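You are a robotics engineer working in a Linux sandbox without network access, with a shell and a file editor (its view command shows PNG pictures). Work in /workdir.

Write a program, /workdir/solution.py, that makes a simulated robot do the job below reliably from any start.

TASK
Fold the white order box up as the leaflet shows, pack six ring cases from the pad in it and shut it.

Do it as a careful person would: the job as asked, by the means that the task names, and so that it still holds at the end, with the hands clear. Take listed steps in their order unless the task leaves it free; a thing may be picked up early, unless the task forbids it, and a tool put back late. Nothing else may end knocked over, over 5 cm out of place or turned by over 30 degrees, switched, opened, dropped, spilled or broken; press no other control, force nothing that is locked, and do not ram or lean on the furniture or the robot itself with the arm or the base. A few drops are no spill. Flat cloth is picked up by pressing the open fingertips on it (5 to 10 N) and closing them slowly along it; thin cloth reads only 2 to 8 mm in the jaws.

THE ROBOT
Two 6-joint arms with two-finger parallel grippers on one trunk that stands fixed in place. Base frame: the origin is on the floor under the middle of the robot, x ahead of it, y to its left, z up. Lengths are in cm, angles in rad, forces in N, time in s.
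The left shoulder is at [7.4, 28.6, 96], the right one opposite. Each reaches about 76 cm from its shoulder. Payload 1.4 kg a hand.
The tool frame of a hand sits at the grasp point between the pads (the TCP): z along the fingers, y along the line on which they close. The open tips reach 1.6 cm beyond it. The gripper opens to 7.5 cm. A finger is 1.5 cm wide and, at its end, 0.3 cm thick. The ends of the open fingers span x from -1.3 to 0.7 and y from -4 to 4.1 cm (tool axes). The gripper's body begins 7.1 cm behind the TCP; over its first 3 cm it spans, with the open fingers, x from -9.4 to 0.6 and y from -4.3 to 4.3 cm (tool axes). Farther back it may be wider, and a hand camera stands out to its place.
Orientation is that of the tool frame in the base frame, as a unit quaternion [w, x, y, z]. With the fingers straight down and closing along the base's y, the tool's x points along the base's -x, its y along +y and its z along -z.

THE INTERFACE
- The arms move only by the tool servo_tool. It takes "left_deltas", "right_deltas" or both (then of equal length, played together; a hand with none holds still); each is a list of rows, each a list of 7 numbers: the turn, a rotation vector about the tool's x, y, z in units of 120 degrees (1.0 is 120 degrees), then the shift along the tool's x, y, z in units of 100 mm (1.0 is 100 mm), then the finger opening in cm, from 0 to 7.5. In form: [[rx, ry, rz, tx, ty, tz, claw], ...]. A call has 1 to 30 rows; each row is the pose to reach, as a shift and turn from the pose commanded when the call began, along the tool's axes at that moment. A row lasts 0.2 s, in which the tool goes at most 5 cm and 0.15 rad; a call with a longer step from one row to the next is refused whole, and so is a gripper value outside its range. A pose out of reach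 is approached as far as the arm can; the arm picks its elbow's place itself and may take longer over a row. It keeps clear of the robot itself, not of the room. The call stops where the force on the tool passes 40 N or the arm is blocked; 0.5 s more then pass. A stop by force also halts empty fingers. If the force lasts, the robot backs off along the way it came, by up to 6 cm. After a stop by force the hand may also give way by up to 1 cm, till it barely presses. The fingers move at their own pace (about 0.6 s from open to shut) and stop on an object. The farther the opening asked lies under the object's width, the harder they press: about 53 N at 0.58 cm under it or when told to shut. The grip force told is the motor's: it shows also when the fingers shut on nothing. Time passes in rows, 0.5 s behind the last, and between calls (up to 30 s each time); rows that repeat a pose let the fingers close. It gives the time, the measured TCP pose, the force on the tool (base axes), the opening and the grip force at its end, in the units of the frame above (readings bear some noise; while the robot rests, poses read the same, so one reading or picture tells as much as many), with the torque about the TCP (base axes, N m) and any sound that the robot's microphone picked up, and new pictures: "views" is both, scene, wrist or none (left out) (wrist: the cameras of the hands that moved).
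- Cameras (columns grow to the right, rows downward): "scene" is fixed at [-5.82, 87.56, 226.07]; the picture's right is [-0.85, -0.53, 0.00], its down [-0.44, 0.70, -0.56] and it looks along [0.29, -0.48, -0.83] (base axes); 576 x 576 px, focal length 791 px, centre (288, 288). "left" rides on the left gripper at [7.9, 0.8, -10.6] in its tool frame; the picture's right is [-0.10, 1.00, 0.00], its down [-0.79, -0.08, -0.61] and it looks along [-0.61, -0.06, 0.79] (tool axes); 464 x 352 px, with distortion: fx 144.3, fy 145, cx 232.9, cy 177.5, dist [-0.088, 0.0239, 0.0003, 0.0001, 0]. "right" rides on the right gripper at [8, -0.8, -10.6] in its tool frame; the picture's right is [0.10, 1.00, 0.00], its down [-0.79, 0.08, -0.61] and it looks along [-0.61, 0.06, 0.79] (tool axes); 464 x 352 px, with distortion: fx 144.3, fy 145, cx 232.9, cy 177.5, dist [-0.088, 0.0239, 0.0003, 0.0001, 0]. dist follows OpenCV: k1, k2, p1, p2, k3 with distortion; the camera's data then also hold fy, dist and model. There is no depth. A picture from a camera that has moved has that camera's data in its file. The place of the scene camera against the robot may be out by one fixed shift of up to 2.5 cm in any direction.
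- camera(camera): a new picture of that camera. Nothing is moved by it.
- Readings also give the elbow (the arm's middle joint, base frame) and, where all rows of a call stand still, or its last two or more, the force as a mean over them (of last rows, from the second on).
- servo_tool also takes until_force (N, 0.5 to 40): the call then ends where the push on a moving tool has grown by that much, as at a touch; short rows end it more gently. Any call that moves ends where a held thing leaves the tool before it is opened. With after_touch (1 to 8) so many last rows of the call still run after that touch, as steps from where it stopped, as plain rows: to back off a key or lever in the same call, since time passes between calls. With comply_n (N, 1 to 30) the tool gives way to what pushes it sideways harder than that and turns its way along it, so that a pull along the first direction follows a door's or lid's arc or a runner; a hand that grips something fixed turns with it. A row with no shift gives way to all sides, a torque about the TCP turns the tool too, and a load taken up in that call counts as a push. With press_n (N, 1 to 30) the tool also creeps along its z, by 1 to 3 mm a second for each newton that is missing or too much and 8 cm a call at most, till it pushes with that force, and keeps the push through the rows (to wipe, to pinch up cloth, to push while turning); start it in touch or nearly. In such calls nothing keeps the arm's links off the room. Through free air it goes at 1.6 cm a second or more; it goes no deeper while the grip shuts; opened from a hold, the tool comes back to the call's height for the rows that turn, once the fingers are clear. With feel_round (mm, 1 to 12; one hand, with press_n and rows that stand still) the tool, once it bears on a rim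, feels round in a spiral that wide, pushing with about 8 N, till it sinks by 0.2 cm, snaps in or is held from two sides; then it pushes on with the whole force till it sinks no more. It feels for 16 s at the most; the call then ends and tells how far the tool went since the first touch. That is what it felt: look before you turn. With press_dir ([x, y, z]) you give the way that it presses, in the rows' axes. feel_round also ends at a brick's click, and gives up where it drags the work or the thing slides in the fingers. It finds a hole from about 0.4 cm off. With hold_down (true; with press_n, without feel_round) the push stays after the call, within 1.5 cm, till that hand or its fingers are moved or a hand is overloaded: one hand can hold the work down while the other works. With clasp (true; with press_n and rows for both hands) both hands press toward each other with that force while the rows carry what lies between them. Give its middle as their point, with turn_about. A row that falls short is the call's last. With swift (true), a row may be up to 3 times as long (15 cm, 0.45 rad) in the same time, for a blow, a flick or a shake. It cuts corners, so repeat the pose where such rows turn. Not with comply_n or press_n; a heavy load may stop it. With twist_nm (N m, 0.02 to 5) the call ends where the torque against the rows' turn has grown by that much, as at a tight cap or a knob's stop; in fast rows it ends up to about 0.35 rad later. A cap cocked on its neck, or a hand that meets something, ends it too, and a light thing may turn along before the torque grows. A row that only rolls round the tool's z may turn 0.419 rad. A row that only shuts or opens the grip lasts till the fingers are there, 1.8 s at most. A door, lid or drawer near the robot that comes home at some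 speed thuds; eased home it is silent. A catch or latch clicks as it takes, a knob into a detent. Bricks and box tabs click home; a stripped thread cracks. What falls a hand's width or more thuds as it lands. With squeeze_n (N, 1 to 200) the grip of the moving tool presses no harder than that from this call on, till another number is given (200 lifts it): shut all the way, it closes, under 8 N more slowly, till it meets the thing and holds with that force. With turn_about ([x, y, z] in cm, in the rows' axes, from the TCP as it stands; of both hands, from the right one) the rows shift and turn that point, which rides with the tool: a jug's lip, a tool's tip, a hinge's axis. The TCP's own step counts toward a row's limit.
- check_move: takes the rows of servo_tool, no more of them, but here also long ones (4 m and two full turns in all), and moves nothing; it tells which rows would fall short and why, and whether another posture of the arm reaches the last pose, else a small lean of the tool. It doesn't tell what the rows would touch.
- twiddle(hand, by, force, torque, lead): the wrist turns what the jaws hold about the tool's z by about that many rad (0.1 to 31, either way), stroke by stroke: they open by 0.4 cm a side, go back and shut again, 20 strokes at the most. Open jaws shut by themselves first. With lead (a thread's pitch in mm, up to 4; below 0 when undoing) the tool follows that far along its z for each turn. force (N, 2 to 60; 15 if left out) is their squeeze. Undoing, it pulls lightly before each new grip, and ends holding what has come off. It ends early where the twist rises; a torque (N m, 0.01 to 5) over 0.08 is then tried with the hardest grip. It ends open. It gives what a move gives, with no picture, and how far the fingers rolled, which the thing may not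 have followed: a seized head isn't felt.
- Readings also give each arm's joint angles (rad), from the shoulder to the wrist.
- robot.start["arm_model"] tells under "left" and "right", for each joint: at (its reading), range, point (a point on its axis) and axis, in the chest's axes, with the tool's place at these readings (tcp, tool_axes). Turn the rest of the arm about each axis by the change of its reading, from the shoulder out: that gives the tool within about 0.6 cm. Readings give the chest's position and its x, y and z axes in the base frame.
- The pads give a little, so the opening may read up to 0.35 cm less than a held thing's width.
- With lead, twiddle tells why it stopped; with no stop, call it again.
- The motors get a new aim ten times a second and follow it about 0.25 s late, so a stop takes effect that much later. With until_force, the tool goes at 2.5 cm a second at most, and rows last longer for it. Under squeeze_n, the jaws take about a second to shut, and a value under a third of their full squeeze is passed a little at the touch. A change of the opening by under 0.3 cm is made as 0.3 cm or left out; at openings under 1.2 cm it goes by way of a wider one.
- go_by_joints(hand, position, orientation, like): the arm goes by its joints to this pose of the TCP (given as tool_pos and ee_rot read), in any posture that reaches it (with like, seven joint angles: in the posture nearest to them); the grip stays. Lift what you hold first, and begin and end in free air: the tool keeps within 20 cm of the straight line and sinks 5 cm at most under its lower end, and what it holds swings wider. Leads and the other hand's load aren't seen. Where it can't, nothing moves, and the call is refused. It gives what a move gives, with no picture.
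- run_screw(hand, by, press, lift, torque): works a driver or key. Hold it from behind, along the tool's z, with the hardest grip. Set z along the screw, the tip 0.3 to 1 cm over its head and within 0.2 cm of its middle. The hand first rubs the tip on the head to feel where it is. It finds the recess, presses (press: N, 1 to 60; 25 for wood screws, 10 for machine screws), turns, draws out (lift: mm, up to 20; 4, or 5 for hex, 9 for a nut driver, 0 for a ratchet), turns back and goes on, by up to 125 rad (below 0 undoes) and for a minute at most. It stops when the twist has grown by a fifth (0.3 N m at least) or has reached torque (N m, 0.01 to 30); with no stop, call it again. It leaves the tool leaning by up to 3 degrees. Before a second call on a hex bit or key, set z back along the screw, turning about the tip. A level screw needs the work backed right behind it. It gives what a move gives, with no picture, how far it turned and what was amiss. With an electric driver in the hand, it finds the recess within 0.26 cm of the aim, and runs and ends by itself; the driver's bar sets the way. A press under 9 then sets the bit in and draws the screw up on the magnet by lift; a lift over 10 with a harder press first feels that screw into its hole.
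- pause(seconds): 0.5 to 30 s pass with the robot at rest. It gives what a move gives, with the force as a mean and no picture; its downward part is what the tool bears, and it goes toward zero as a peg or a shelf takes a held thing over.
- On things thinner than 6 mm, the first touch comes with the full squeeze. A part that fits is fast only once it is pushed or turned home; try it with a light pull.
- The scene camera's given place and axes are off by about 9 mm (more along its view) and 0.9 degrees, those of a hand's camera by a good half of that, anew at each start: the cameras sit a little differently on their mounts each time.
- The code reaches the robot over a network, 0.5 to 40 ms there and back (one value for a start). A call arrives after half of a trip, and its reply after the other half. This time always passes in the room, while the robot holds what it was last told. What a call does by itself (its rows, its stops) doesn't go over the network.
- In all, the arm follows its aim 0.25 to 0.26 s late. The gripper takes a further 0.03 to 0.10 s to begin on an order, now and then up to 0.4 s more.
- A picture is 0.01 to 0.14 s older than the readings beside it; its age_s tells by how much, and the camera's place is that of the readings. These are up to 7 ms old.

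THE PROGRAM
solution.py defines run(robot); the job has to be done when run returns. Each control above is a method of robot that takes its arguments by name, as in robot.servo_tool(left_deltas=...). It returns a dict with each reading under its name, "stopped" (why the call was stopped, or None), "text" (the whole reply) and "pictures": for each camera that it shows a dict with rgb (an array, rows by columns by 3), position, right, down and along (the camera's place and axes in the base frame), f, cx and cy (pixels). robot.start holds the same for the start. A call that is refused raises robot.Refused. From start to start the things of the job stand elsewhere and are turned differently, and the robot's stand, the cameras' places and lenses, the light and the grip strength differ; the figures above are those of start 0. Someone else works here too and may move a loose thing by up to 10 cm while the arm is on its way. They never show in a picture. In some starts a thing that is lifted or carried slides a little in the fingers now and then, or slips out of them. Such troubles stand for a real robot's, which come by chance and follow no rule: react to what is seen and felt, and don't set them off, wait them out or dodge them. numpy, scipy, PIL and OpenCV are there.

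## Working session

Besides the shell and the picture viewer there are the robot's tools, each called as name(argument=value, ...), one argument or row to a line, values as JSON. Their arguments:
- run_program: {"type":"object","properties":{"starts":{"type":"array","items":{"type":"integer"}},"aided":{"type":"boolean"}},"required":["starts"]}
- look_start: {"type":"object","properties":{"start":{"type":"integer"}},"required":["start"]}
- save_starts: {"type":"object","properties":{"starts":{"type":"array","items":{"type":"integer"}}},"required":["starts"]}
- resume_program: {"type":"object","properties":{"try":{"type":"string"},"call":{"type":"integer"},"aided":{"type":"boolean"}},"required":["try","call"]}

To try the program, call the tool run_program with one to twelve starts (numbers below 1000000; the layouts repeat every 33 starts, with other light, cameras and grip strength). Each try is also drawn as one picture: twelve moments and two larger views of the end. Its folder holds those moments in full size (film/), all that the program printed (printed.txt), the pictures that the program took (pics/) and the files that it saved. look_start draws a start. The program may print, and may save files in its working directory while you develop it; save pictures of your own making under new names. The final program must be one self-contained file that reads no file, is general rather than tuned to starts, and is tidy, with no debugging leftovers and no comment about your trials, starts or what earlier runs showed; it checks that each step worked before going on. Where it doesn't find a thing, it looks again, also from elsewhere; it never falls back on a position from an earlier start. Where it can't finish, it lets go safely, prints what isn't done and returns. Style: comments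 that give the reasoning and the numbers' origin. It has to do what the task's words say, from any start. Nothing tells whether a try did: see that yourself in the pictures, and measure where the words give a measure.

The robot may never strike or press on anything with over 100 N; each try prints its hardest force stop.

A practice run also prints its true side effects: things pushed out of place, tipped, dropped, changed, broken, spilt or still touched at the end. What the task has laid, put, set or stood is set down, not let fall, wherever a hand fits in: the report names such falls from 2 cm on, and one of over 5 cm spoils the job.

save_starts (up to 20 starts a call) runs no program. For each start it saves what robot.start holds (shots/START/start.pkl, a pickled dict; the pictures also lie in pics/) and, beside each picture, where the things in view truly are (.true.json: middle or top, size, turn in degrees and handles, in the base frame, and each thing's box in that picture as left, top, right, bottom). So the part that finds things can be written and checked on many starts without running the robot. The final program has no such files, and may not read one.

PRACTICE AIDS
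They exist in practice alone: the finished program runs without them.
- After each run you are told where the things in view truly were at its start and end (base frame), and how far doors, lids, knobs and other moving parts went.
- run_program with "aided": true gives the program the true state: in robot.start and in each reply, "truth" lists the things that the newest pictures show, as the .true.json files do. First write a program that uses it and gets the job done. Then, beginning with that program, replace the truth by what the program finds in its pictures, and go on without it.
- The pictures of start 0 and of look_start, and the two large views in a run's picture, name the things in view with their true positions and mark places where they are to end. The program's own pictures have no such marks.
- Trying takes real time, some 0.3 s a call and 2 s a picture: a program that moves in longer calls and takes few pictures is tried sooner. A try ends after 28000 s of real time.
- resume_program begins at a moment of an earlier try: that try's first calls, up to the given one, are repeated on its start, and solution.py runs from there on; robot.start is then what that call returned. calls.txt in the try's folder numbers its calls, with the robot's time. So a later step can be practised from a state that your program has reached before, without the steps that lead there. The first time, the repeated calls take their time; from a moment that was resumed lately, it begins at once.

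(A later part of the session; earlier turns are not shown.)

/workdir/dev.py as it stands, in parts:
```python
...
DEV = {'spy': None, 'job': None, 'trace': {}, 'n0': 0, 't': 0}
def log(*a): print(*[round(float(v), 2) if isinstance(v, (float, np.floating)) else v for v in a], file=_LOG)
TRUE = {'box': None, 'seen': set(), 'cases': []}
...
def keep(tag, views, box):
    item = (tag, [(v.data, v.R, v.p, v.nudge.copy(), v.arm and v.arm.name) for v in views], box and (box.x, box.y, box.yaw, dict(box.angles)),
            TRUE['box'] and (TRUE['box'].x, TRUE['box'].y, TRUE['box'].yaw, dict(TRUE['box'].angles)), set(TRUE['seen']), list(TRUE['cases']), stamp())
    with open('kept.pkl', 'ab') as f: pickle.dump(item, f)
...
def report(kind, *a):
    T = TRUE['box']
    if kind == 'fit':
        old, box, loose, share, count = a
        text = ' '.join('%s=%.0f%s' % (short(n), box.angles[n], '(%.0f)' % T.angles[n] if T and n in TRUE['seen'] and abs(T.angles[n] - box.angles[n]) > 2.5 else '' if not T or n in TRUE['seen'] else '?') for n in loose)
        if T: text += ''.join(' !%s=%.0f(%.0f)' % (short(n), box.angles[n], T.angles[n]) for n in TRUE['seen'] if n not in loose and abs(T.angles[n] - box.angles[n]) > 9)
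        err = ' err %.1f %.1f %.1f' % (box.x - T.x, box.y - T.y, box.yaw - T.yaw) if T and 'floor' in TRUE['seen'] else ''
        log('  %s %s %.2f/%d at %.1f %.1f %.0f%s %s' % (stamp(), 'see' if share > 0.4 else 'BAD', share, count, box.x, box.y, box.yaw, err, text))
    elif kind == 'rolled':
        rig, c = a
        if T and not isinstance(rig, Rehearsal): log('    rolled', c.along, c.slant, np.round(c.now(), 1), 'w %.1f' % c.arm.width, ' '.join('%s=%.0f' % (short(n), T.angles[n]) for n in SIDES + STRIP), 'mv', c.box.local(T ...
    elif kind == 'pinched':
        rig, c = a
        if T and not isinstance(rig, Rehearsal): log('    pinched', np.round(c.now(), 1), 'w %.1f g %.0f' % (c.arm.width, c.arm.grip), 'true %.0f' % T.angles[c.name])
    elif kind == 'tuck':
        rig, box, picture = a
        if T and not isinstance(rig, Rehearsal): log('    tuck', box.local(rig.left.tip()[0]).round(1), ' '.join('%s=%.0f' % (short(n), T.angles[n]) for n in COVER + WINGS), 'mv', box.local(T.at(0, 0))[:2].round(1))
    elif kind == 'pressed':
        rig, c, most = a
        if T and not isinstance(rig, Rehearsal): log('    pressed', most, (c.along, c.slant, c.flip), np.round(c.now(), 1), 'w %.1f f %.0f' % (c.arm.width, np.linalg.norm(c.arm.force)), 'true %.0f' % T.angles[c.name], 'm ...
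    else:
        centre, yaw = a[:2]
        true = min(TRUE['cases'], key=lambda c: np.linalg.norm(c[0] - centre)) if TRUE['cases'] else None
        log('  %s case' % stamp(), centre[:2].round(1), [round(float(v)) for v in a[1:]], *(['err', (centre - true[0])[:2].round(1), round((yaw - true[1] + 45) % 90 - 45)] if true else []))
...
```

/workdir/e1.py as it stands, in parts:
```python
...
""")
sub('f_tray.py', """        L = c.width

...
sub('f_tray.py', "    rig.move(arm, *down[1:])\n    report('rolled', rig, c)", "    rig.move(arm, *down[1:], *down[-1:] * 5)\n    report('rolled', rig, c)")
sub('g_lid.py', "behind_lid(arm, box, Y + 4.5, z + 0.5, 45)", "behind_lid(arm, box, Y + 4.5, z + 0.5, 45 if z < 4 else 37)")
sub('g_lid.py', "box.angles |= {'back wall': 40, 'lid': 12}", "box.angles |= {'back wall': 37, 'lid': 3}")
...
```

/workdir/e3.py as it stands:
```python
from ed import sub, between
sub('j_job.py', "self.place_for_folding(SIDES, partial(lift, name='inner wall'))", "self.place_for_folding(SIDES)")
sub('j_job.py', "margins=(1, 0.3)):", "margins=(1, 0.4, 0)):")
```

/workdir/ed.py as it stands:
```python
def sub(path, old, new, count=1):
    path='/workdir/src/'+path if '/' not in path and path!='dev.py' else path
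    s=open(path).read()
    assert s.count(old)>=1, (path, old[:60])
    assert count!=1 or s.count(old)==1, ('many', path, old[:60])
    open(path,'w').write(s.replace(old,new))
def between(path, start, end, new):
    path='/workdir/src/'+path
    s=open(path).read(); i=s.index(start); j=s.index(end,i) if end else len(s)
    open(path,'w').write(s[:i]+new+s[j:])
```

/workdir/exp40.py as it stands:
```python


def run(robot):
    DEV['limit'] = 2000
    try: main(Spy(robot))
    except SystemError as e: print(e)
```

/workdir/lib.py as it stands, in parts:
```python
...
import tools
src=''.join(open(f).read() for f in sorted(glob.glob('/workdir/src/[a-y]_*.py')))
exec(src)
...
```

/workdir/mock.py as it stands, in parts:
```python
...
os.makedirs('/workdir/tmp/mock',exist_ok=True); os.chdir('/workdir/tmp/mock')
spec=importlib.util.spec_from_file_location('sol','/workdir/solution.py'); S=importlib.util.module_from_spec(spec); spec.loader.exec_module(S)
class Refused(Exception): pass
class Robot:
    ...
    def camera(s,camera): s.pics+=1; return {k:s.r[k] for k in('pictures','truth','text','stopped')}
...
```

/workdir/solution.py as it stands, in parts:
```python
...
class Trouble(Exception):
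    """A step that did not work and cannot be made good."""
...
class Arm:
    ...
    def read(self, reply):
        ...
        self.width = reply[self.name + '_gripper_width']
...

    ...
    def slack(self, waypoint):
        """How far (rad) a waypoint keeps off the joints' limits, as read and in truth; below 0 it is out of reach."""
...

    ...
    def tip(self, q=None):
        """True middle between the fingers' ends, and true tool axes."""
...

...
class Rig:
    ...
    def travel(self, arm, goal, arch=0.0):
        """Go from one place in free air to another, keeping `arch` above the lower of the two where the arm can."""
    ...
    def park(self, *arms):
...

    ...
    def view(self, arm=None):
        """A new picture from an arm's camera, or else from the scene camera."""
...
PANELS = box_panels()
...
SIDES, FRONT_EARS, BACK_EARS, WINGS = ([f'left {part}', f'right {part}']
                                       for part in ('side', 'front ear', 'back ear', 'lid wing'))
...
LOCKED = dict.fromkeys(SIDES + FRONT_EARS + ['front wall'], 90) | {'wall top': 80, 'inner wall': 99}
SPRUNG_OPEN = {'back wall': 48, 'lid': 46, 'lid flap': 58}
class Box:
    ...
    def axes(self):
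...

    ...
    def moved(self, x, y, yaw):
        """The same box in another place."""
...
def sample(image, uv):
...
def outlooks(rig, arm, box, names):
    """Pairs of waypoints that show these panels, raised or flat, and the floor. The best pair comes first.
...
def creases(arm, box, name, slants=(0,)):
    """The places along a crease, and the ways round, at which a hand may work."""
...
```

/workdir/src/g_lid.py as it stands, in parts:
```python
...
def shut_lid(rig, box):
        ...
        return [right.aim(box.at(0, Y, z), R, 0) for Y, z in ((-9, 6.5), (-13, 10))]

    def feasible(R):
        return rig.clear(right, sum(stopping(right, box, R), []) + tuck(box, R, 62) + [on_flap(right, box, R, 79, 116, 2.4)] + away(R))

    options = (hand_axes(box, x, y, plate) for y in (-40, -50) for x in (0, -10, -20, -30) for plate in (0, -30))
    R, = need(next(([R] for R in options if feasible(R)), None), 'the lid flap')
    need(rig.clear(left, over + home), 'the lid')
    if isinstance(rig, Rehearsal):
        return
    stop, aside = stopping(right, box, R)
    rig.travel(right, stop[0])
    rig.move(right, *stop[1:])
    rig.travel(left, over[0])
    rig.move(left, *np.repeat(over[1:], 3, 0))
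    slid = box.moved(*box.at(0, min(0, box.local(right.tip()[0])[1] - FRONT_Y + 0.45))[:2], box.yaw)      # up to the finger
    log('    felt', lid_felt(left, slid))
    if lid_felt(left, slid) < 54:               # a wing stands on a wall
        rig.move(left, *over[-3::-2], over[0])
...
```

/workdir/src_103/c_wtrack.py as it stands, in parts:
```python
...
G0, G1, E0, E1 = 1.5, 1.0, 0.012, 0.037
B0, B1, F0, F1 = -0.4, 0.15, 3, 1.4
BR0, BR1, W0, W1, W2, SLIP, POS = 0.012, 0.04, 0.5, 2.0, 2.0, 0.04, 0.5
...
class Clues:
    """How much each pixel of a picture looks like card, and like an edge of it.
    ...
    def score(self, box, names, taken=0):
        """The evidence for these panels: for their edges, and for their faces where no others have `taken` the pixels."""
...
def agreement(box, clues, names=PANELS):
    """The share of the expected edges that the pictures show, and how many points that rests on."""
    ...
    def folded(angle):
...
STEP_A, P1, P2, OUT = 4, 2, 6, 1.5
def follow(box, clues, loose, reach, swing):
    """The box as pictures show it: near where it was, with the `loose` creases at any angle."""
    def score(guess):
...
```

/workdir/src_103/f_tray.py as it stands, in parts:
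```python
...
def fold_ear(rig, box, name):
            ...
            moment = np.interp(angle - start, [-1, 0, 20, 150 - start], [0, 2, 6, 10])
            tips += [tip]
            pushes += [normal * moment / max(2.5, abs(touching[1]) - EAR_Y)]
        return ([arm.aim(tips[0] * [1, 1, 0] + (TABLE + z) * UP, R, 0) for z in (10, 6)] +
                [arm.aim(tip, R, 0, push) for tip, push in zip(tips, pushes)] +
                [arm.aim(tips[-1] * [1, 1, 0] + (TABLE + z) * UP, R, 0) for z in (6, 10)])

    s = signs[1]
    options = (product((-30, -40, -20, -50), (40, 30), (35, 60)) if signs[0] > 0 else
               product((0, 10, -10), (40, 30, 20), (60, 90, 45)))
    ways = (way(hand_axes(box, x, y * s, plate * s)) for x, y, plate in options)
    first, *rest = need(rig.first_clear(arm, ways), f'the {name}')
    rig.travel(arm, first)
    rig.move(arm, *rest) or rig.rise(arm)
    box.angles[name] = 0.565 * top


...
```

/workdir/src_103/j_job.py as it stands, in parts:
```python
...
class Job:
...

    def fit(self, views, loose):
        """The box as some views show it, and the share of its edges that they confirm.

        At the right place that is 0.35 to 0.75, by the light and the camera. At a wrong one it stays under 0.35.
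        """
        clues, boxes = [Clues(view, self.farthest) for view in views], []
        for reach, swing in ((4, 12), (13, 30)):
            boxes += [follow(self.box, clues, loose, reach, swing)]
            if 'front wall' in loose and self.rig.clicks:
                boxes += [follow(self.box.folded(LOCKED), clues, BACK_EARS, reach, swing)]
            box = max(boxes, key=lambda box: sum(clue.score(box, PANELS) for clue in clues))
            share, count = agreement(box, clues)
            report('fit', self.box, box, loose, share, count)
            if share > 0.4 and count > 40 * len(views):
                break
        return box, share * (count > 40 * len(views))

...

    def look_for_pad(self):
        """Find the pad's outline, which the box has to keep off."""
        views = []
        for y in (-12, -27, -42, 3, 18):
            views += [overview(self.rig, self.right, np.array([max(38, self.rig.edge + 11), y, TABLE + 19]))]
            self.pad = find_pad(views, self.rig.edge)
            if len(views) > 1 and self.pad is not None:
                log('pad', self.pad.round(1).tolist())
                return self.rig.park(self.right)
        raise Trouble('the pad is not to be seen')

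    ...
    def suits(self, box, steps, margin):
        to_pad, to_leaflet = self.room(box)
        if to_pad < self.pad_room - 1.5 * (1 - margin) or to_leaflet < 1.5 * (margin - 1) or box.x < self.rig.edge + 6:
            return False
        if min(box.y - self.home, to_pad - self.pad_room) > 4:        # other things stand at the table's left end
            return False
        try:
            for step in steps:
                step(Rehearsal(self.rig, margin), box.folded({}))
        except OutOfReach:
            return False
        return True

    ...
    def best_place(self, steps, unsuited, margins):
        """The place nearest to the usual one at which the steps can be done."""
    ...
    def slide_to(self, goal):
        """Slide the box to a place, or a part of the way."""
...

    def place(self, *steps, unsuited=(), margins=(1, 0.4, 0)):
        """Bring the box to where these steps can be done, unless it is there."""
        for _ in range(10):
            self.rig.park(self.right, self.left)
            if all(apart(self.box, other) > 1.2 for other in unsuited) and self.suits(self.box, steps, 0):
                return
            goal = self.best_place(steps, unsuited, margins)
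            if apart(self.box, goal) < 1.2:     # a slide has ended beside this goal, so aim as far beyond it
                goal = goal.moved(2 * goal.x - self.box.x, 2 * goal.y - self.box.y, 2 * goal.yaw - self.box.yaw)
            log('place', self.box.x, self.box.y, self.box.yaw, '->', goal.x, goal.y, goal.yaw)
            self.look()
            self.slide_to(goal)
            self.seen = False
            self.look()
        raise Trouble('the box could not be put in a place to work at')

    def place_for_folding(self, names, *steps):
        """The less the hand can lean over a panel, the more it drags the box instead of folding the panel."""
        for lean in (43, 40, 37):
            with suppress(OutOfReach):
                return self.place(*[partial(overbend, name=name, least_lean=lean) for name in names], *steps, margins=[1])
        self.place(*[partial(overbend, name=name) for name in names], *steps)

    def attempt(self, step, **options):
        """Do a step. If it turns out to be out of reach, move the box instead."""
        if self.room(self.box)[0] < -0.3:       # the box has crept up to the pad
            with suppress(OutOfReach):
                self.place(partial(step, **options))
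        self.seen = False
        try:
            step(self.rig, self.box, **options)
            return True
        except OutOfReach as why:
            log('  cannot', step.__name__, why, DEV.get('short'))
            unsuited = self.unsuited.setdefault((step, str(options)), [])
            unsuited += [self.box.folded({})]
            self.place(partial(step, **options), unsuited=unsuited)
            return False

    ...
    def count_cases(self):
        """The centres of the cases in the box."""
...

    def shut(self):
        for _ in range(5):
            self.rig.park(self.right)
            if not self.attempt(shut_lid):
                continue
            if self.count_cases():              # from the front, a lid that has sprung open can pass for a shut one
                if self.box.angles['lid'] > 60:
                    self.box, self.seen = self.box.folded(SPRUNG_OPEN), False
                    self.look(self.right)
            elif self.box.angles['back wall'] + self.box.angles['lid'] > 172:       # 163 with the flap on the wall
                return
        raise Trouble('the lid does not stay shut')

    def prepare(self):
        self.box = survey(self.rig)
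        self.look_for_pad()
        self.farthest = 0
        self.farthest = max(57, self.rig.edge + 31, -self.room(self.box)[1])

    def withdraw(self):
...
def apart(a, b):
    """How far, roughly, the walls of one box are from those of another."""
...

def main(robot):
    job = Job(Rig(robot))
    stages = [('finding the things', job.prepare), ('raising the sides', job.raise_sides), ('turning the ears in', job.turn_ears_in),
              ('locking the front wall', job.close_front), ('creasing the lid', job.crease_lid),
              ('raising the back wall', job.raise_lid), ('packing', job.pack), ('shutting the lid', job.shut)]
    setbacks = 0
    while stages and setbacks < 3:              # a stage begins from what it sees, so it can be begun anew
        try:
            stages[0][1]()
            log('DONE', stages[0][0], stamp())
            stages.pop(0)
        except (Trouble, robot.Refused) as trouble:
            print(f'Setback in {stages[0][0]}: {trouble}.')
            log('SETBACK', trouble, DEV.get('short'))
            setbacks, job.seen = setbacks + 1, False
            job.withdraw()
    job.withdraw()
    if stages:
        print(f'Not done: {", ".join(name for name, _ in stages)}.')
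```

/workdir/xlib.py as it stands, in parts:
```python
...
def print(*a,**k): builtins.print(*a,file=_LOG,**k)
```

```bash
cd /workdir && cat src/c_wtrack.py
```

```text
# ------------------------------------------------------------------------------- following the box

def panel_edges(step=0.7):
    """For each panel, points along its rim and its crease as the blank lies flat: place, outward normal, is it cut."""
    edges = {}
    for name, (parent, point, axis, outline) in PANELS.items():
        rows = []
        for a, b in zip(outline, np.roll(outline, -1, 0)):
            count, normal = max(1, round(np.linalg.norm(b - a) / step)), unit([b[1] - a[1], a[0] - b[0]])
            for p in a + (b - a) * ((np.arange(count) + 0.5) / count)[:, None]:
                joined = [other for other in PANELS if other != name and within(PANELS[other][3], [p + 0.1 * normal])[0]]
                if joined in ([], [parent]):
                    rows.append([*p, CARD / 2, *normal, 0, not joined])
        if name == 'floor':                     # the two slots look like cut edges from above
            rows += [[s * X, -7.67, CARD / 2, 0, 1, 0, 2] for s in (1, -1) for X in np.arange(4.2, 7.2, step)]
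        edges[name] = np.array(rows, float)
    return edges


EDGES = panel_edges()
PATCH = 1.5                                     # the panels' faces are sampled this far apart
FACES = {name: spots[within(outline, spots)] for name, (*_, outline) in PANELS.items()
         for spots in [np.array(list(product(np.arange(-14.25, 15, PATCH), np.arange(-18, 33, PATCH), [CARD / 2])))]}
CHANCE = 0.3                                    # a pixel that looks less like an edge than this speaks against one
AREA = 1 / 25                                   # what a pixel of card counts, where a point on an edge counts 1
NUDGES = np.array(list(product((-1.5, 0, 1.5), repeat=2)))[:, None]       # pixels by which a camera's pose may err
BINS = 8                                        # directions in which a picture's edges are told apart
G0, G1, E0, E1 = 1.5, 1.0, 0.012, 0.037
B0, B1, F0, F1 = -0.4, 0.15, 3, 1.4
BR0, BR1, W0, W1, W2, SLIP, POS = 0.012, 0.04, 0.5, 2.0, 2.0, 0.04, 0.5


def with_children(names):
    names = set(names)
    for name, (parent, *_) in PANELS.items():
        if parent in names:
            names.add(name)
    return [name for name in PANELS if name in names]


def warmth_of(colour):
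    """How much redder than blue a picture is, given the logarithms of its colours less those of white.

    In light and in shade it is about 0 on the card and -0.07 on the table. The light's own colour varies over a picture.
    """
    warmth, green = colour @ np.float32([1, 0, -1]), colour @ np.float32([-0.5, 1, -0.5])
    for _ in range(3):
        cast = (warmth + 0.07 * (warmth < -0.035))[::4, ::4]
        plain = np.float32((abs(cast) < 0.023) & (abs(green) < 0.06)[::4, ::4] & (colour[::4, ::4, 1] > -0.9))
        cast = cv2.GaussianBlur(cast * plain, (0, 0), 12) / (cv2.GaussianBlur(plain, (0, 0), 12) + 0.02)
        warmth -= cv2.resize(cast, warmth.shape[::-1])
    return np.where(green > 0.06, -0.07, warmth)          # the pad and the floor are green


class Clues:
    """How much each pixel of a picture looks like card, and like an edge of it.

    There is a layer for each direction of a plain edge, and a last one for the brown of a cut face.
    """

    def __init__(self, view, farthest=60):
        def peaks(strength, floor, full):
            strongest = cv2.dilate(strength.max(0), np.ones((5, 5)))
            return (strength / (strongest + 0.002)) ** 2 * np.clip((strongest - floor) / (full - floor), 0, 1)

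        self.view = view
        rgb = view.rgb.astype(np.float32)
        grey, light = rgb.mean(2), rgb.min(2)
        white = np.percentile(grey, 90)
        smooth = cv2.GaussianBlur(np.log(rgb + 0.1 * white), (0, 0), 0.9)
        colour = smooth - np.median(smooth[light >= np.percentile(light, 88)], 0)
        warmth = warmth_of(colour)
        # Card in shade is as dark as the table, and only its warmth sets it off.
        channels = np.dstack([smooth / 3 ** 0.5, G0 * cv2.GaussianBlur(np.clip(warmth, -0.08, 0.01), (0, 0), G1)])
        x, y = (cv2.Sobel(channels, -1, *order, scale=1 / 8) for order in ((1, 0), (0, 1)))
        xx, xy, yy = (cv2.Sobel(channels[..., :3], -1, *order, scale=1 / 4) for order in ((2, 0), (1, 1), (0, 2)))
        energy = []
        for c, s in np.float32([cos(np.arange(BINS) * 180 / BINS), sin(np.arange(BINS) * 180 / BINS)]).T:
            # An edge is a step, or the dark line of a gap, or both.
            step, line = x * c + y * s, np.maximum(0, xx * c * c + 2 * xy * c * s + yy * s * s)
            energy += [np.sqrt(step ** 2 @ np.float32([1] * 4) + line ** 2 @ np.float32([1.4] * 3))]
        brown = cv2.morphologyEx(smooth @ np.float32([1, -0.4, -0.6]), cv2.MORPH_TOPHAT, np.ones((9, 9)))
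        # The hands, which are black, say nothing either way.
        dark = (grey < 0.33 * white) & (np.ptp(cv2.blur(colour, (5, 5)), axis=2) < 0.16)
        dark = cv2.morphologyEx(np.uint8(dark), cv2.MORPH_OPEN, np.ones((7, 7)))
        self.clear = 1 - cv2.dilate(dark, np.ones((7, 7))).astype(np.float32)
        self.clear[:3] = self.clear[-3:] = self.clear[:, :3] = self.clear[:, -3:] = 0
        likeness = np.concatenate([peaks(np.array(energy), E0, E1), peaks(brown[None], BR0, BR1)])
        self.layers = ((likeness - CHANCE) * self.clear).astype(np.float32)
        self.widened = np.array([cv2.blur(cv2.dilate(layer, np.ones((5, 5))), (3, 3)) for layer in self.layers])
        card = np.clip(warmth / 0.0175 + 2, -1, 1) * (warmth > -0.3) * self.clear         # a blue case may hide card
        # The leaflet, the wall and a patch of sun look like card too: a likeness counts where it is light, before the table.
        x, y = view.on_table()
        self.card = np.minimum(card, POS * np.clip((colour[..., 1] - B0) / B1, 0, 1) * (x < farthest) * (abs(y) < 80))

    def covered(self, box, names):
        """Which pixels these panels cover."""
        mask, poses = np.zeros(self.card.shape, np.uint8), box.panel_poses()
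        for name in names:
            rim = self.view.project(RIMS[name] @ poses[name][0].T + poses[name][1])
            cv2.fillPoly(mask, [np.int32(np.clip(rim, -3000, 3000) * 8)], 1, shift=3)
        return mask

    def expected(self, box, names):
        """The points of these panels' edges that should show: place, normal in the picture, layer, weight and panel."""
        view, poses, parts = self.view, box.panel_poses(), []
        for name in names:
            (R, t), rows = poses[name], EDGES[name]
            parent = PANELS[name][0]
            # A crease shows where one of its two panels is turned away, or as a ridge.
            inside = [(view.p - poses[n][1]) @ poses[n][0][:, 2] > 0 for n in (name, parent or name)]
            if all(inside) or not any(inside) and box.angles[name] < 50:
                rows = rows[rows[:, 6] > 0]
            parts.append(np.column_stack([rows[:, :3] @ R.T + t, rows[:, 3:6] @ R.T, np.broadcast_to(R[:, 2], (len(rows), 3)),
                                          rows[:, 6], np.full(len(rows), list(PANELS).index(name))]))
        points, out, face, cut, panel = np.split(np.concatenate(parts), [3, 6, 9, 10], 1)
        sight = view.p - points
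        sight /= np.linalg.norm(sight, axis=1)[:, None]
        # Where the cut face is turned away, the edge is the rim of the face toward the camera.
        hidden = np.clip(1 - 4 * (sight * out).sum(1) * cut[:, 0], 0, 1)
        points = points + CARD / 2 * face * (np.sign((sight * face).sum(1)) * hidden)[:, None]
        shows = sight @ view.R[:, 2] < -0.35
        for name, (R, t) in poses.items():
            if R[2, 2] < 0.995 or (R @ PANELS[name][1] + t)[2] > TABLE + 1:           # what lies flat hides nothing
                local, eye = (points - t) @ R - CARD / 2 * UP, (view.p - t) @ R - CARD / 2 * UP
                share = local[:, 2] / (local[:, 2] - eye[2] + 1e-9)
                behind = (share > 0) & (share < 1) & (abs(local[:, 2]) > 0.2)
                if behind.any():
                    shows[behind] &= ~within(PANELS[name][3], (local + share[:, None] * (eye - local))[behind])
        here, ahead, beside = view.project(points + [0 * face, 0.1 * np.cross(face, out), CARD * face])
        length = np.linalg.norm(ahead - here, axis=1) + 1e-9
        normal = (ahead - here)[:, ::-1] * [-1, 1] / length[:, None]
        width = abs(((beside - here) * normal).sum(1)) * (hidden == 0) * (cut[:, 0] == 1)       # of the cut face, in pixels
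        width *= np.clip(F0 * (sight * out).sum(1) - F1, 0, 1)        # its brown fades when it is seen aslant
        plain, brown = np.flatnonzero(shows & (width < W1)), np.flatnonzero(shows & (width > W0))
        both = np.r_[plain, brown]
        layer = np.r_[np.round(np.arctan2(normal[plain, 1], normal[plain, 0]) / np.pi * BINS) % BINS, [BINS] * len(brown)]
        weight = np.clip(length[both] * 2, 0.2, 1) * np.r_[np.where(cut[plain, 0], 1, 0.5), np.minimum(W2, 1.5 * (width[brown] - W0))]
        return points[both], normal[both], layer, weight, panel[both, 0].astype(int)

    def at(self, uv, layer, rough=False):
        """The evidence at these pixels."""
        _, height, width = self.layers.shape
        uv = np.clip(uv, 0, [width - 1, height - 1])
        uv[..., 1] += height * layer
        layers = self.widened if rough else self.layers
        return sample(layers.reshape(-1, width), uv.reshape(-1, *uv.shape[-2:])).reshape(uv.shape[:-1])

    def score(self, box, names, taken=0):
        """The evidence for these panels: for their edges, and for their faces where no others have `taken` the pixels."""
        points, _, layer, weight, _ = self.expected(box, names)
        faces = AREA * self.card[self.covered(box, names) > taken].sum()
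        if not len(points):
            return faces
        return faces + (self.at(self.view.project(points) + NUDGES, layer) @ weight - SLIP * np.hypot(*NUDGES.T)[0] * weight.sum()).max()


def slide_to_fit(box, clues, reach, swing, step):
    """Try the box at shifts of up to `reach` and turns of up to `swing`. Gives distinct places, the best first."""
    shifts = np.array([(x, y, 0) for x, y in product(np.arange(-reach, reach + 1e-6, step), repeat=2)])
    turns = np.linspace(-swing, swing, 2 * int(np.ceil(swing / step / 4)) + 1)
    scores = np.zeros((len(turns), len(shifts)))
    spots = np.concatenate([FACES[name] @ R.T + t + PATCH * np.r_[[0 * UP], R.T[:2]][:, None]
                            for name, (R, t) in box.panel_poses().items()], 1)
    for clue in clues:
        points, normal, layer, weight, _ = clue.expected(box, PANELS)
        if not len(points):
            continue
        uv = clue.view.project(spots)
        area = AREA * np.minimum(abs(np.linalg.det(np.stack(uv[1:] - uv[0], 1))), 150)
        # Edges aside, no face lies where the table shows, and no card shows just outside the outline.
        on_table, on_card = (cv2.blur(np.maximum(0, sign * clue.card), (3, 3)) for sign in (-1, 1))
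        left, right = sample(clue.covered(box, PANELS), clue.view.project(points) + [3 * normal, -3 * normal])
        outward = 3 * normal * (right - left.astype(int))[:, None]
        for row, angle in zip(scores, turns):
            turned = (np.r_[points, spots[0]] - box.at(0, 0)) @ yawed(angle).T + box.at(0, 0)
            edges, faces = np.split(clue.view.project(turned + shifts[:, None]), [len(points)], 1)
            row += (clue.at(edges, layer, step > 0.5) @ weight - sample(on_table, faces) @ area -
                    OUT * sample(on_card, edges + outward) @ (weight * (left != right)))
    for _ in range(3):
        i, j = np.unravel_index(np.argmax(scores), scores.shape)
        scores[:, np.linalg.norm(shifts - shifts[j], axis=1) < 2.5 * step] = -np.inf
        yield box.moved(box.x + shifts[j, 0], box.y + shifts[j, 1], box.yaw + turns[i])


def refine(box, clues, loose, span):
    """One least-squares step toward the edges within `span` pixels. The cameras may give a little, as their poses err."""
    names, count = list(PANELS), 3 + len(loose)
    poses, size = box.panel_poses(), count + 6 * len(clues)
    spread = np.r_[2, 2, 0.1, [0.15] * len(loose), [*[np.radians(0.35)] * 3, *[0.15] * 3] * len(clues)]
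    A, b = np.diag(spread ** -2.0), np.zeros(size)
    for i, clue in enumerate(clues):
        view, own = clue.view, slice(count + 6 * i, count + 6 * i + 6)
        points, normal, layer, weight, panel = clue.expected(box, names)
        if not len(points):
            continue
        uv, s = view.project(points), np.arange(-span, span + 0.1, 0.25)
        profile = clue.at(uv + s[:, None, None] * normal, layer) - 0.15 * (s[:, None] / span) ** 2
        peak = np.maximum(0, profile - profile.max(0) + 0.15)
        found = s @ peak / peak.sum(0)
        weight = weight * (profile.max(0) > 0.1) * (abs(found) < span - 0.3) / (1 + (found / (0.35 * span)) ** 2) / 1.5 ** 2
        motions = np.zeros((size, len(points), 3))
        motions[:2], motions[2] = np.eye(3)[:2, None], np.cross(UP, points - box.at(0, 0))
        for motion, name in zip(motions[3:], loose):
            (R, t), (_, point, axis, _) = poses[name], PANELS[name]
            moved = np.isin(panel, [names.index(n) for n in with_children([name])])
            motion[moved] = np.cross(R @ axis, points[moved] - R @ point - t)
        motions[own] = [*-np.cross(np.eye(3)[:, None], points - view.p), *-np.eye(3)[:, None].repeat(len(points), 1)]
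        J = ((view.project(points + 1e-3 * motions) - uv) * normal).sum(2) / 1e-3
        A += J * weight @ J.T
        b += J @ (weight * found)
        b[own] -= view.nudge / spread[own] ** 2
    step = np.linalg.solve(A, b)
    box.x, box.y, box.yaw = box.x + step[0], box.y + step[1], box.yaw + np.degrees(step[2])
    for name, change in zip(loose, np.degrees(step[3:])):
        box.angles[name] += change
    for clue, own in zip(clues, step[count:].reshape(-1, 6)):
        clue.view.R, clue.view.p = turn(own[:3]) @ clue.view.R, clue.view.p + own[3:]
        clue.view.nudge += own


def agreement(box, clues, names=PANELS):
    """The share of the expected edges that the pictures show, and how many points that rests on."""
    total = count = 0
    for clue in clues:
        points, _, layer, weight, _ = clue.expected(box, names)
        if len(points):
            uv = clue.view.project(points)
            total += clue.at(uv, layer) @ weight
            count += sample(clue.clear, uv[None])[0] @ weight
    return total / max(count, 1) + CHANCE, count


def fold_to_fit(box, clues, name, loose):
    """The score and the box for the best angles of one crease and of the loose creases beyond it."""
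    def folded(angle):
        if name == 'wall top':                  # the soft crease beyond this stiff one gives first, and rests at 74 at most
            return box.folded({name: max(0, angle - 74), 'inner wall': min(angle, 74)})
        return box.folded({name: angle})

    beyond = [n for n in with_children([name])[1:] if n in loose and n != 'inner wall']
    own = [n for n in with_children([name]) if n not in with_children(beyond)]
    taken = [clue.covered(box, [n for n in PANELS if n not in with_children([name])]) for clue in clues]
    before = box.angles[name] + box.angles['inner wall'] * (name == 'wall top')
    least = -24 if 'ear' in name else -1
    most = 98 if name in SIDES + ['front wall', 'back wall'] else 135 if name == 'wall top' else 110
    angles = np.arange((before - least) % STEP_A + least, most, STEP_A)
    scores = np.array([sum(clue.score(guess, own, mask) for clue, mask in zip(clues, taken)) for guess in map(folded, angles)])
    scores -= np.interp(abs(angles - before), [0, 20, 120], [0, P1, P2])          # what doesn't show stays as it was
    peaks = np.flatnonzero(scores == maximum_filter1d(scores, 5))
    fits = []
    peaks = peaks[np.argsort(-scores[peaks])]
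    for i in {*peaks[:2], np.argmin(abs(angles - before))} if beyond else peaks[:1]:
        total, guess = scores[i], folded(angles[i])
        for child in beyond:
            if not any(child in with_children([other])[1:] for other in beyond):
                score, guess = fold_to_fit(guess, clues, child, loose)
                total += score
        fits += [(total, guess)]
    return max(fits, key=lambda fit: fit[0])


STEP_A, P1, P2, OUT = 4, 2, 6, 1.5


def follow(box, clues, loose, reach, swing):
    """The box as pictures show it: near where it was, with the `loose` creases at any angle."""
    def score(guess):
        return sum(clue.score(guess, PANELS) for clue in clues)

    fits = []
    for _ in range(2):                          # a wrong angle may have drawn the box aside the first time
        rough = next(slide_to_fit(box, clues, reach, swing, max(0.8, reach / 10)))
        guesses = list(slide_to_fit(rough, clues, 1.4, 2.8, 0.35))
        for guess, span in product(guesses, (3, 2.5)):
            refine(guess, clues, [], span)
        for guess in sorted(guesses, key=score, reverse=True):
            for name in loose:
                if not any(name in with_children([other])[1:] for other in loose):
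                    guess = fold_to_fit(guess, clues, name, loose)[1]
            for span in (3, 3, 2.5, 2):
                refine(guess, clues, loose, span)
            fits += [(score(guess), agreement(guess, clues)[0], guess)]
            _, share, best = max(fits, key=lambda fit: fit[0])
            if share > SURE:
                return best
        box = box.moved(best.x, best.y, best.yaw).folded(best.angles)
    return best


SURE = 0.58
```

```bash
cd /workdir && cat src/c_vis.py src/h_pack.py
```

```text
# -------------------------------------------------------------------------------------------- seeing

class View:
    """A picture with its camera; a hand camera's pose follows the arm's calibration."""

    def __init__(self, picture, arm=None):
        self.data, self.arm = picture, arm
        self.rgb = np.asarray(picture['rgb'])
        u, _, v = np.linalg.svd(np.column_stack([picture['right'], picture['down'], picture['along']]))
        self.R, self.p, self.nudge = u @ v, np.array(picture['position'], float), np.zeros(6)
        if arm:
            p, R = arm.reading
            self.q = arm.q
            self.on_tool = R.T @ self.R, R.T @ (self.p - p)
            self.settle()

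    def settle(self):
        self.R, self.p = self.placed(self.arm.offsets, self.arm.shift, self.arm.mount)

    def placed(self, offsets, shift, mount):
        p, R, _ = self.arm.forward(self.q + offsets)
        return R @ turn(mount[:3]) @ self.on_tool[0], p + shift + R @ (self.on_tool[1] + mount[3:])

    def pixels(self, local):
        """Pixel coordinates of points given in the camera's axes."""
        depth = np.maximum(local[..., 2], 1e-3)
        x, y = local[..., 0] / depth, local[..., 1] / depth
        if 'dist' in self.data:
            k1, k2, p1, p2, _ = self.data['dist']
            r2 = np.minimum(x * x + y * y, 9)
            s = 1 + k1 * r2 + k2 * r2 * r2
            x, y = x * s + 2 * p1 * x * y + p2 * (r2 + 2 * x * x), y * s + p1 * (r2 + 2 * y * y) + 2 * p2 * x * y
        d = self.data                           # the given centre counts from a pixel's corner
        return np.stack([d['f'] * x + d['cx'], d.get('fy', d['f']) * y + d['cy']], -1) - 0.5

    def project(self, points):
        return self.pixels((points - self.p) @ self.R)

    def on_table(self):
        """For each pixel of a hand's camera, the x and y at which its ray meets the table's plane."""
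        d, (height, width) = self.data, self.rgb.shape[:2]
        lens = np.array([[d['f'], 0, d['cx']], [0, d['fy'], d['cy']], [0, 0, 1]])
        xy = cv2.undistortPoints(np.mgrid[2.0:width:4, 2.0:height:4].T.reshape(-1, 1, 2), lens, np.array(d['dist']))
        rays = cv2.resize(np.insert(xy.reshape(height // 4, -1, 2), 2, 1, 2), (width, height)) @ self.R.T
        return np.moveaxis(self.p + rays * (self.p[2] - TABLE) / np.maximum(-rays[..., 2:], 1e-3), 2, 0)[:2]


def sample(image, uv):
    uv = uv.astype(np.float32)
    return cv2.remap(image, uv[..., 0], uv[..., 1], cv2.INTER_LINEAR, borderMode=cv2.BORDER_REPLICATE)


def flat_outline(step=0.5):
    """Points on the flat blank's rim, with their outward normals."""
    points, normals = [], []
    for *_, outline in PANELS.values():
        for a, b in zip(outline, np.roll(outline, -1, 0)):
            n = int(np.linalg.norm(b - a) / step)
            if n:
                normal = unit([b[1] - a[1], a[0] - b[0]])
                p = a + (b - a) * ((np.arange(n) + 0.5) / n)[:, None]
                free = ~np.any([within(other, p + gap * normal)
                                for *_, other in PANELS.values() for gap in (0.1, 0.6, 1.2)], 0)
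                points += [[*xy, CARD] for xy in p[free]]
                normals += [[*normal, 0]] * free.sum()
    return np.array(points), np.array(normals)


RIM, RIM_NORMALS = flat_outline()


def fit_flat(view, box, spans=(16, 12, 8, 6, 4, 3, 2, 2)):
    """The camera's pose in box axes, from the flat blank's rim; None if the rim doesn't fit."""
    Rc, pc = box.axes.T @ view.R, box.local(view.p)
    grey = cv2.GaussianBlur(view.rgb.astype(np.float32)[:, :, [0, 2]].mean(2), (0, 0), 0.7)
    white = np.percentile(grey, 90)
    for span in spans:
        def seen(points, x=np.zeros(6)):
            return view.pixels((points - pc - x[3:]) @ Rc @ turn(x[:3]))

        uv = seen(RIM)
        along = seen(RIM + 0.05 * np.cross(RIM_NORMALS, UP)) - uv
        normal = np.c_[along[:, 1], -along[:, 0]] / (np.linalg.norm(along, axis=1)[:, None] + 1e-9)
        normal *= np.sign(((seen(RIM + 0.05 * RIM_NORMALS) - uv) * normal).sum(1))[:, None]
        s = np.arange(-span - 1.5, span + 1.6, 0.25)
        profile = sample(grey, uv[:, None] + normal[:, None] * s[None, :, None])
        drop = profile[:, :-4] - profile[:, 4:]
        k, i = np.argmax(drop[:, 4:-4], 1) + 4, np.arange(len(uv))
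        a, b, c = drop[i, k - 1], drop[i, k], drop[i, k + 1]
        found = uv + normal * (s[2:-2][k] + 0.25 * np.clip(0.5 * (a - c) / (a - 2 * b + c - 1e-6), -1, 1))[:, None]
        good = ((((RIM - pc) @ Rc)[:, 2] > 2) & (uv > 3).all(1) & (uv < np.array(grey.shape[::-1]) - 4).all(1)
                & (b > 0.04 * white) & (profile.min(1) > 0.3 * white))
        if good.sum() < 40:
            return None

        def misfit(x):
            return ((seen(RIM[good], x) - found[good]) * normal[good]).sum(1)

        x = np.zeros(6)
        for round_ in range(5):
            r = misfit(x)
            J = np.column_stack([(misfit(x + e * 1e-4) - r) / 1e-4 for e in np.eye(6)])
            weight = 1 / (1 + (r / max(0.4, span / 4 / (1 + round_))) ** 2)
            x -= np.linalg.solve(J.T @ (J * weight[:, None]) + np.diag([100] * 3 + [0.1] * 3), J.T @ (weight * r))
        error = np.median(abs(misfit(x)))
        Rc, pc = Rc @ turn(x[:3]), pc + x[3:]
    return (Rc, pc) if error < 0.25 and good.sum() > 90 else None


def calibrate(rig, box, sightings, touches):
    """Fit both arms' errors and the blank's place. Gives each sighting's misfit and the worst other one, where 1 is usual.

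    sightings: (view, camera pose in box axes); touches: (arm, joint angles with the fingers' ends on the blank).
    """
    home = np.array([0, 0.3, 1.6, 1.24, np.pi / 2, 0])        # fingers down in front of the shoulder
    spread = np.r_[np.radians([0.5, 0.4, 1, 4, 2, 3]), [np.inf] * 3, np.radians([0.4] * 3), [0.5] * 3]

    def misfit(x):
        guess, r = Box(*x[30:]), []
        for view, (Rc, pc) in sightings:
            own = x[:15] if view.arm is rig.left else x[15:30]
            R, p = view.placed(own[:6], own[6:9], own[9:])
            r += [turn_of(R @ (guess.axes @ Rc).T) / np.radians(0.25), (p - guess.at(*pc)) / 0.1]
        for arm, q in touches:
            own = x[:15] if arm is rig.left else x[15:30]
            p, R, _ = arm.forward(q + own[:6])
            lowest = (p + own[6:9] + R @ TIP)[2] - 0.7 * abs(R[2, 0])      # the fingers' ends are 1.4 cm wide
            r += [[(lowest - TABLE - CARD) / (0.03 + 0.2 * abs(R[2, 0]))]]
        for arm, own in zip(rig.arms, (x[:15], x[15:30])):
            # The readings are within some millimetres at the fingers, however far the hand is turned.
            r += [own / spread, (arm.forward(home + own[:6])[0] + own[6:9] - arm.forward(home)[0]) / 0.4]
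        return np.concatenate(r)

    x = np.concatenate([np.r_[arm.offsets, arm.shift, arm.mount] for arm in rig.arms] + [[box.x, box.y, box.yaw]])
    fit = least_squares(misfit, x, loss='soft_l1', f_scale=1.5, x_scale='jac', max_nfev=40)
    for arm, own in zip(rig.arms, (fit.x[:15], fit.x[15:30])):
        arm.offsets, arm.shift, arm.mount = own[:6], own[6:9], own[9:]
    box.x, box.y, box.yaw = fit.x[30:]
    misfits = abs(fit.fun)
    return misfits[:6 * len(sightings)].reshape(-1, 6).max(1), misfits[6 * len(sightings):].max()


# ------------------------------------------------------------------------------------------- packing
# Two rows of three, farthest from the arm first. The fingers close across the rows, or across the columns where the
# arm reaches better that way, and there are 2 cm for them. Slanted by 20 degrees or more they clear the walls.

PLANS = [(0, [(X, Y) for Y in (3.3, -2.9) for X in (5.5, 0, -5.5)], (20, 25, 30, 35)),
         (90, [(X, Y) for Y in (2.7, -2.7) for X in (5.4, -0.25, -5.9)], (20, 25, 30, 35, 40, 44))]


def case_grip(arm, centre, yaw, slant, opening, rise=0.0, press=0.0):
    """Waypoint with the fingers on two faces of a case, slanting back toward the robot."""
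    R = yawed(yaw) @ turn([0, -np.radians(slant), 0]) @ DOWN
    return arm.aim(centre + 0.3 * R[:, 2] + rise * UP, R, opening, -press * UP)


def in_reach(arm, centre, yaw, slant):
    return min(arm.slack(case_grip(arm, centre, yaw, slant, 5, rise)) for rise in (0, 7)) > 0.04


def packing_plan(rig, box):
    """For each place in the box: its centre, the hand's yaw there and the slants that reach it."""
    for heading, places, slants in PLANS:
        centres, yaw = [box.at(*place, CARD + CASE_HEIGHT / 2) for place in places], box.yaw + heading
        plan = [(centre, yaw, [slant for slant in slants if in_reach(rig.right, centre, yaw, slant)]) for centre in centres]
        if all(slants for *_, slants in plan):
            return plan
    raise OutOfReach('the inside of the box is out of reach')


def choose_grip(arm, centre, yaw, slants):
    """The hand's yaw and slant at a case, and its slant in the box. Where these differ the case is set down on an edge."""
    yaws = sorted(((yaw + 45) % 90 - 45 + quarter for quarter in (-90, 0, 90)), key=lambda a: abs(a - 15))[:2]
    options = [(a + twist, slant, there) for a in yaws for twist in (0, -12, 12) for slant in range(20, 55, 5) for there in slants
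               if abs(slant - there) <= 15 and in_reach(arm, centre, a + twist, slant)]
    return min(need(options, 'a ring case'),
               key=lambda o: 3 * abs(o[1] - o[2]) + o[1] + 2 * abs((o[0] - yaw + 45) % 90 - 45) + abs(o[0] - 15) / 20)


def pick_case(rig, centre, yaw, slant):
    """Grip a case and lift it just clear of the walls. True if it is in the fingers then."""
    arm = rig.right
    grip = partial(case_grip, arm, centre, yaw, slant)
    rig.travel(arm, grip(6.4, 5))
    if rig.move(arm, *[grip(6.4, rise) for rise in (3, 1.8, 0.7, 0, 0)], *[grip(CASE - 0.4)] * 4) and holds_case(arm):
        rig.move(arm, *[grip(CASE - 0.4, rise) for rise in (1, 3, 5.5)])
        if holds_case(arm):
            return True
    rig.fly(arm, np.r_[arm.sent[:6], 6.4], grip(6.4, 7))
    return False


def holds_case(arm):
    return arm.grip > 4 and abs(arm.width - CASE) < 0.5


def set_case(rig, centre, yaw, slant):
    """Lower the held case onto the box's floor and let go."""
    grip = partial(case_grip, rig.right, centre, yaw, slant)
    rig.move(rig.right, *[grip(CASE - 0.4, rise) for rise in (4, 2, 0.8, 0.3)], *[grip(CASE - 0.4, 0, 2)] * 2)
    rig.fly(rig.right, *[grip(CASE + 0.7, rise) for rise in (0, 0, 1, 3, 5, 7)])
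```

```bash
cd /workdir && python3 - <<'E'
from ed import *
# tracker constants
between('c_wtrack.py','G0, G1, E0, E1 =','def with_children','''SURE = 0.58                                     # a fit with this share of its edges confirmed is not bettered


''')
sub('c_wtrack.py',"G0 * cv2.GaussianBlur(np.clip(warmth, -0.08, 0.01), (0, 0), G1)","1.5 * cv2.GaussianBlur(np.clip(warmth, -0.08, 0.01), (0, 0), 1)")
sub('c_wtrack.py',"        likeness = np.concatenate([peaks(np.array(energy), E0, E1), peaks(brown[None], BR0, BR1)])",
"        # A picture's grain makes changes of up to 0.012 per pixel, an edge three times that.\n        likeness = np.concatenate([peaks(np.array(energy), 0.012, 0.037), peaks(brown[None], 0.012, 0.04)])")
sub('c_wtrack.py',"POS * np.clip((colour[..., 1] - B0) / B1, 0, 1)","0.5 * np.clip((colour[..., 1] + 0.4) / 0.15, 0, 1)")
sub('c_wtrack.py',"np.clip(F0 * (sight * out).sum(1) - F1, 0, 1)        # its","np.clip(3 * (sight * out).sum(1) - 1.4, 0, 1)        # its")
sub('c_wtrack.py',"(width < W1)), np.flatnonzero(shows & (width > W0))","(width < 2)), np.flatnonzero(shows & (width > 0.5))")
sub('c_wtrack.py',"np.minimum(W2, 1.5 * (width[brown] - W0))","np.minimum(2, 1.5 * (width[brown] - 0.5))")
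sub('c_wtrack.py',"- SLIP * np.hypot","- 0.04 * np.hypot")
sub('c_wtrack.py',"OUT * sample(on_card","1.5 * sample(on_card")
sub('c_wtrack.py',"np.arange((before - least) % STEP_A + least, most, STEP_A)","np.arange((before - least) % 4 + least, most, 4)")
sub('c_wtrack.py',"[0, P1, P2])  ","[0, 2, 6])    ")
sub('c_wtrack.py',"STEP_A, P1, P2, OUT = 4, 2, 6, 1.5\n\n\n","")
sub('c_wtrack.py',"    return best\n\n\nSURE = 0.58\n","    return best\n")
sub('c_wtrack.py',"""    fits = []
    peaks = peaks[np.argsort(-scores[peaks])]
""","""    peaks, fits = peaks[np.argsort(-scores[peaks])], []
""")
# ears
sub('f_tray.py',"""    options = (product((-30, -40, -20, -50), (40, 30), (35, 60)) if signs[0] > 0 else
               product((0, 10, -10), (40, 30, 20), (60, 90, 45)))
""","""    if signs[0] > 0:                            # here the hand leans across the ear, and other leans ride up on its top
        options = (-30, 40, 35), (-30, 30, 35), (-40, 40, 35), (-20, 40, 35), (-50, 40, 35)
    else:
        options = product((0, 10, -10), (40, 30, 20), (60, 90, 45))
""")
sub('f_tray.py',"    rig.travel(arm, first)\n","    report('hand', rig, box, arm, first)\n    rig.travel(arm, first)\n")
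# job
between('j_job.py','    def fit(self','    def look_for_pad','''    def fit(self, views, loose, *guesses):
        """The box as some views show it, and the share of its edges that they confirm.

        At the right place that is 0.35 to 0.75, by the light and the camera. At a wrong one it stays under 0.35.
        """
        def merit(box):                         # a fit that rests on few points says nothing
            return agreement(box, clues)[1] > 40 * len(views), sum(clue.score(box, PANELS) for clue in clues)

        clues, boxes = [Clues(view, self.farthest) for view in views], []
        for guess, reach, swing in [(guess, 4, 12) for guess in (*guesses, self.box)] + [(self.box, 13, 30)]:
            boxes += [follow(guess, clues, loose, reach, swing)]
            if 'front wall' in loose and self.rig.clicks:
                boxes += [follow(guess.folded(LOCKED), clues, BACK_EARS, reach, swing)]
            box = max(boxes, key=merit)
            share = agreement(box, clues)[0] * merit(box)[0]
            report('fit', self.box, box, loose, share, agreement(box, clues)[1])
            if share > 0.4:
                break
        return box, share

    def look(self, arm=None):
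        """Find the box and the angles of its loose creases. What is doubtful or unexpected has to be seen twice."""
        if self.seen:
            return self.box.angles
        if not arm:
            arm = self.left
            self.rig.park(self.right)
        views, earlier = [], []
        for pair in islice(outlooks(self.rig, arm, self.box, self.loose), 6):
            for waypoint in pair:
                self.rig.travel(arm, waypoint)
                views += [self.rig.view(arm)]
            keep('look', views[-2:], self.box)
            box, share = self.fit(views[-2:], self.loose, *earlier)
            if share > 0.4 and apart(box, self.box) < 3.5 and all(abs(box.angles[n] - self.box.angles[n]) < 35 for n in PANELS):
                self.box, self.seen = box, True
            elif share > 0.3 and earlier and apart(box, *earlier) < 1.5:
                self.box = self.box.moved(box.x, box.y, box.yaw)
                joint = self.fit(views[-4:], self.loose, box)[0]
                self.box, self.seen = joint if apart(joint, box) < 1.5 else box, True
            elif share > 0.3:
                earlier = [box]
            if self.seen:
                return self.box.angles
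        raise Trouble('the box is not to be seen')

''')
between('j_job.py','    def place(self','    def place_for_folding','''    def place(self, *steps, unsuited=(), margins=(1, 0.4, 0)):
        """Bring the box to where these steps can be done, unless it is there."""
        missed = []                             # goals that a slide has ended just beside
        for _ in range(10):
            self.rig.park(self.right, self.left)
            if all(apart(self.box, other) > 1.2 for other in unsuited) and self.suits(self.box, steps, 0):
                return
            goal = self.best_place(steps, [*unsuited, *missed[1::2]], margins)
            if apart(self.box, goal) < 1.2:     # aim as far beyond it; after two such misses another goal is taken
                missed += [goal]
                goal = goal.moved(2 * goal.x - self.box.x, 2 * goal.y - self.box.y, 2 * goal.yaw - self.box.yaw)
            log('place', self.box.x, self.box.y, self.box.yaw, '->', goal.x, goal.y, goal.yaw)
            self.look()
            self.slide_to(goal)
            self.seen = False
            self.look()
        raise Trouble('the box could not be put in a place to work at')

''')
between('j_job.py','    def shut(self','    def prepare','''    def shut(self):
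        def looks_shut():                       # with the flap standing on the wall these add up to 163
            return self.box.angles['back wall'] + self.box.angles['lid'] > 172

        for _ in range(6):
            self.rig.park(self.right)
            if not looks_shut() and not self.attempt(shut_lid):
                continue
            if not self.count_cases():
                if looks_shut():
                    return
            elif self.box.angles['lid'] > 60:   # from the front, a lid that has sprung open can pass for a shut one
                self.box, self.seen = self.box.folded(SPRUNG_OPEN), False
                self.look(self.right)
                if looks_shut():
                    self.box = self.box.folded(SPRUNG_OPEN)
        raise Trouble('the lid does not stay shut')

''')
sub('j_job.py',"        except (Trouble, robot.Refused) as trouble:\n            print(f'Setback","        except (Trouble, robot.Refused, ValueError) as trouble:         # the last, where a fit has no solution\n            print(f'Setback")
sub('g_lid.py',"    if isinstance(rig, Rehearsal):\n        return\n","    if isinstance(rig, Rehearsal):              # the rest goes by feel\n        return\n")
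s=open('dev.py').read()
s=s.replace("    elif kind == 'tuck':","""    elif kind == 'hand':
        rig, box, arm, w = a
        if not isinstance(rig, Rehearsal): R = box.axes.T @ arm.tip(w)[1]; log('    hand', np.degrees(np.arctan2(-R[:2, 2], -R[2, 2])).round(), round(np.degrees(np.arctan2(-R[1, 0], -R[0, 0]))), 'slack %.2f' % arm.slack(w))
    elif kind == 'tuck':""")
open('dev.py','w').write(s)
E
cat > final.py <<'E'
# builds the tidy single file from src/
import ast, glob, re, sys
text=''.join(open(f).read() for f in sorted(glob.glob('/workdir/src/[a-y]_*.py')))
text=''.join(l for l in text.splitlines(True) if not re.match(r'\s*(log|keep|report)\(',l))
text=text.replace('except OutOfReach as why:','except OutOfReach:').replace('def main(robot):','def run(robot):')
ast.parse(text)
assert not re.search(r'\b(DEV|stamp|log|keep|report|why|TRUE)\(|DEV\[|DEV\.',text.replace('np.log(','')), 'dev left'
open(sys.argv[1] if len(sys.argv)>1 else '/workdir/solution.py','w').write(text)
print(len(text.splitlines()),'lines, longest',max(map(len,text.splitlines())))
E
python3 final.py tmp/final.py; python3 -m pyflakes tmp/final.py 2>&1 | head; ./mk.sh exp40.py; export OMP_NUM_THREADS=1 OPENBLAS_NUM_THREADS=1; (timeout 280 python3 mock2.py 27 10 14 6 > tmp/m1.txt 2>&1 &  timeout 280 python3 mock2.py 0 29 15 32 > tmp/m2.txt 2>&1; wait); cat tmp/m1.txt tmp/m2.txt | cut -c1-200 | tail -30
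```

```text
2169 lines, longest 153
python3.13: No module named pyflakes
27 e 35 cpu 47 t 738 checks 325 cannot 1 44 20 16|44 20 16|43 21 0|40 11 -16|43 8 0
10 e 35 cpu 43 t 729 checks 289 cannot 1 43 23 0|40 12 -16|43 10 0
14 e 30 cpu 19 t 765 checks 176 cannot 2 41 30 8|41 30 8|40 30 0|41 20 0|41 18 -8|36 17 0
6 e 20 cpu 28 t 714 checks 173 cannot 1 41 26 0|41 26 0|38 27 8|40 13 -8
0 e 35 cpu 50 t 769 checks 321 cannot 2 44 14 16|44 14 16|43 14 -8|43 14 8|40 11 -16|43 4 0
29 e 35 cpu 33 t 794 checks 271 cannot 2 44 28 16|44 28 16|42 27 0|43 17 0|42 16 -16|40 17 -16|40 14 0
15 e 30 cpu 29 t 716 checks 177 cannot 1 41 25 -8|41 25 -8|38 24 8|40 13 -8
32 e 25 cpu 22 t 700 checks 160 cannot 1 41 28 0|41 28 0|38 27 8|40 17 -8
```

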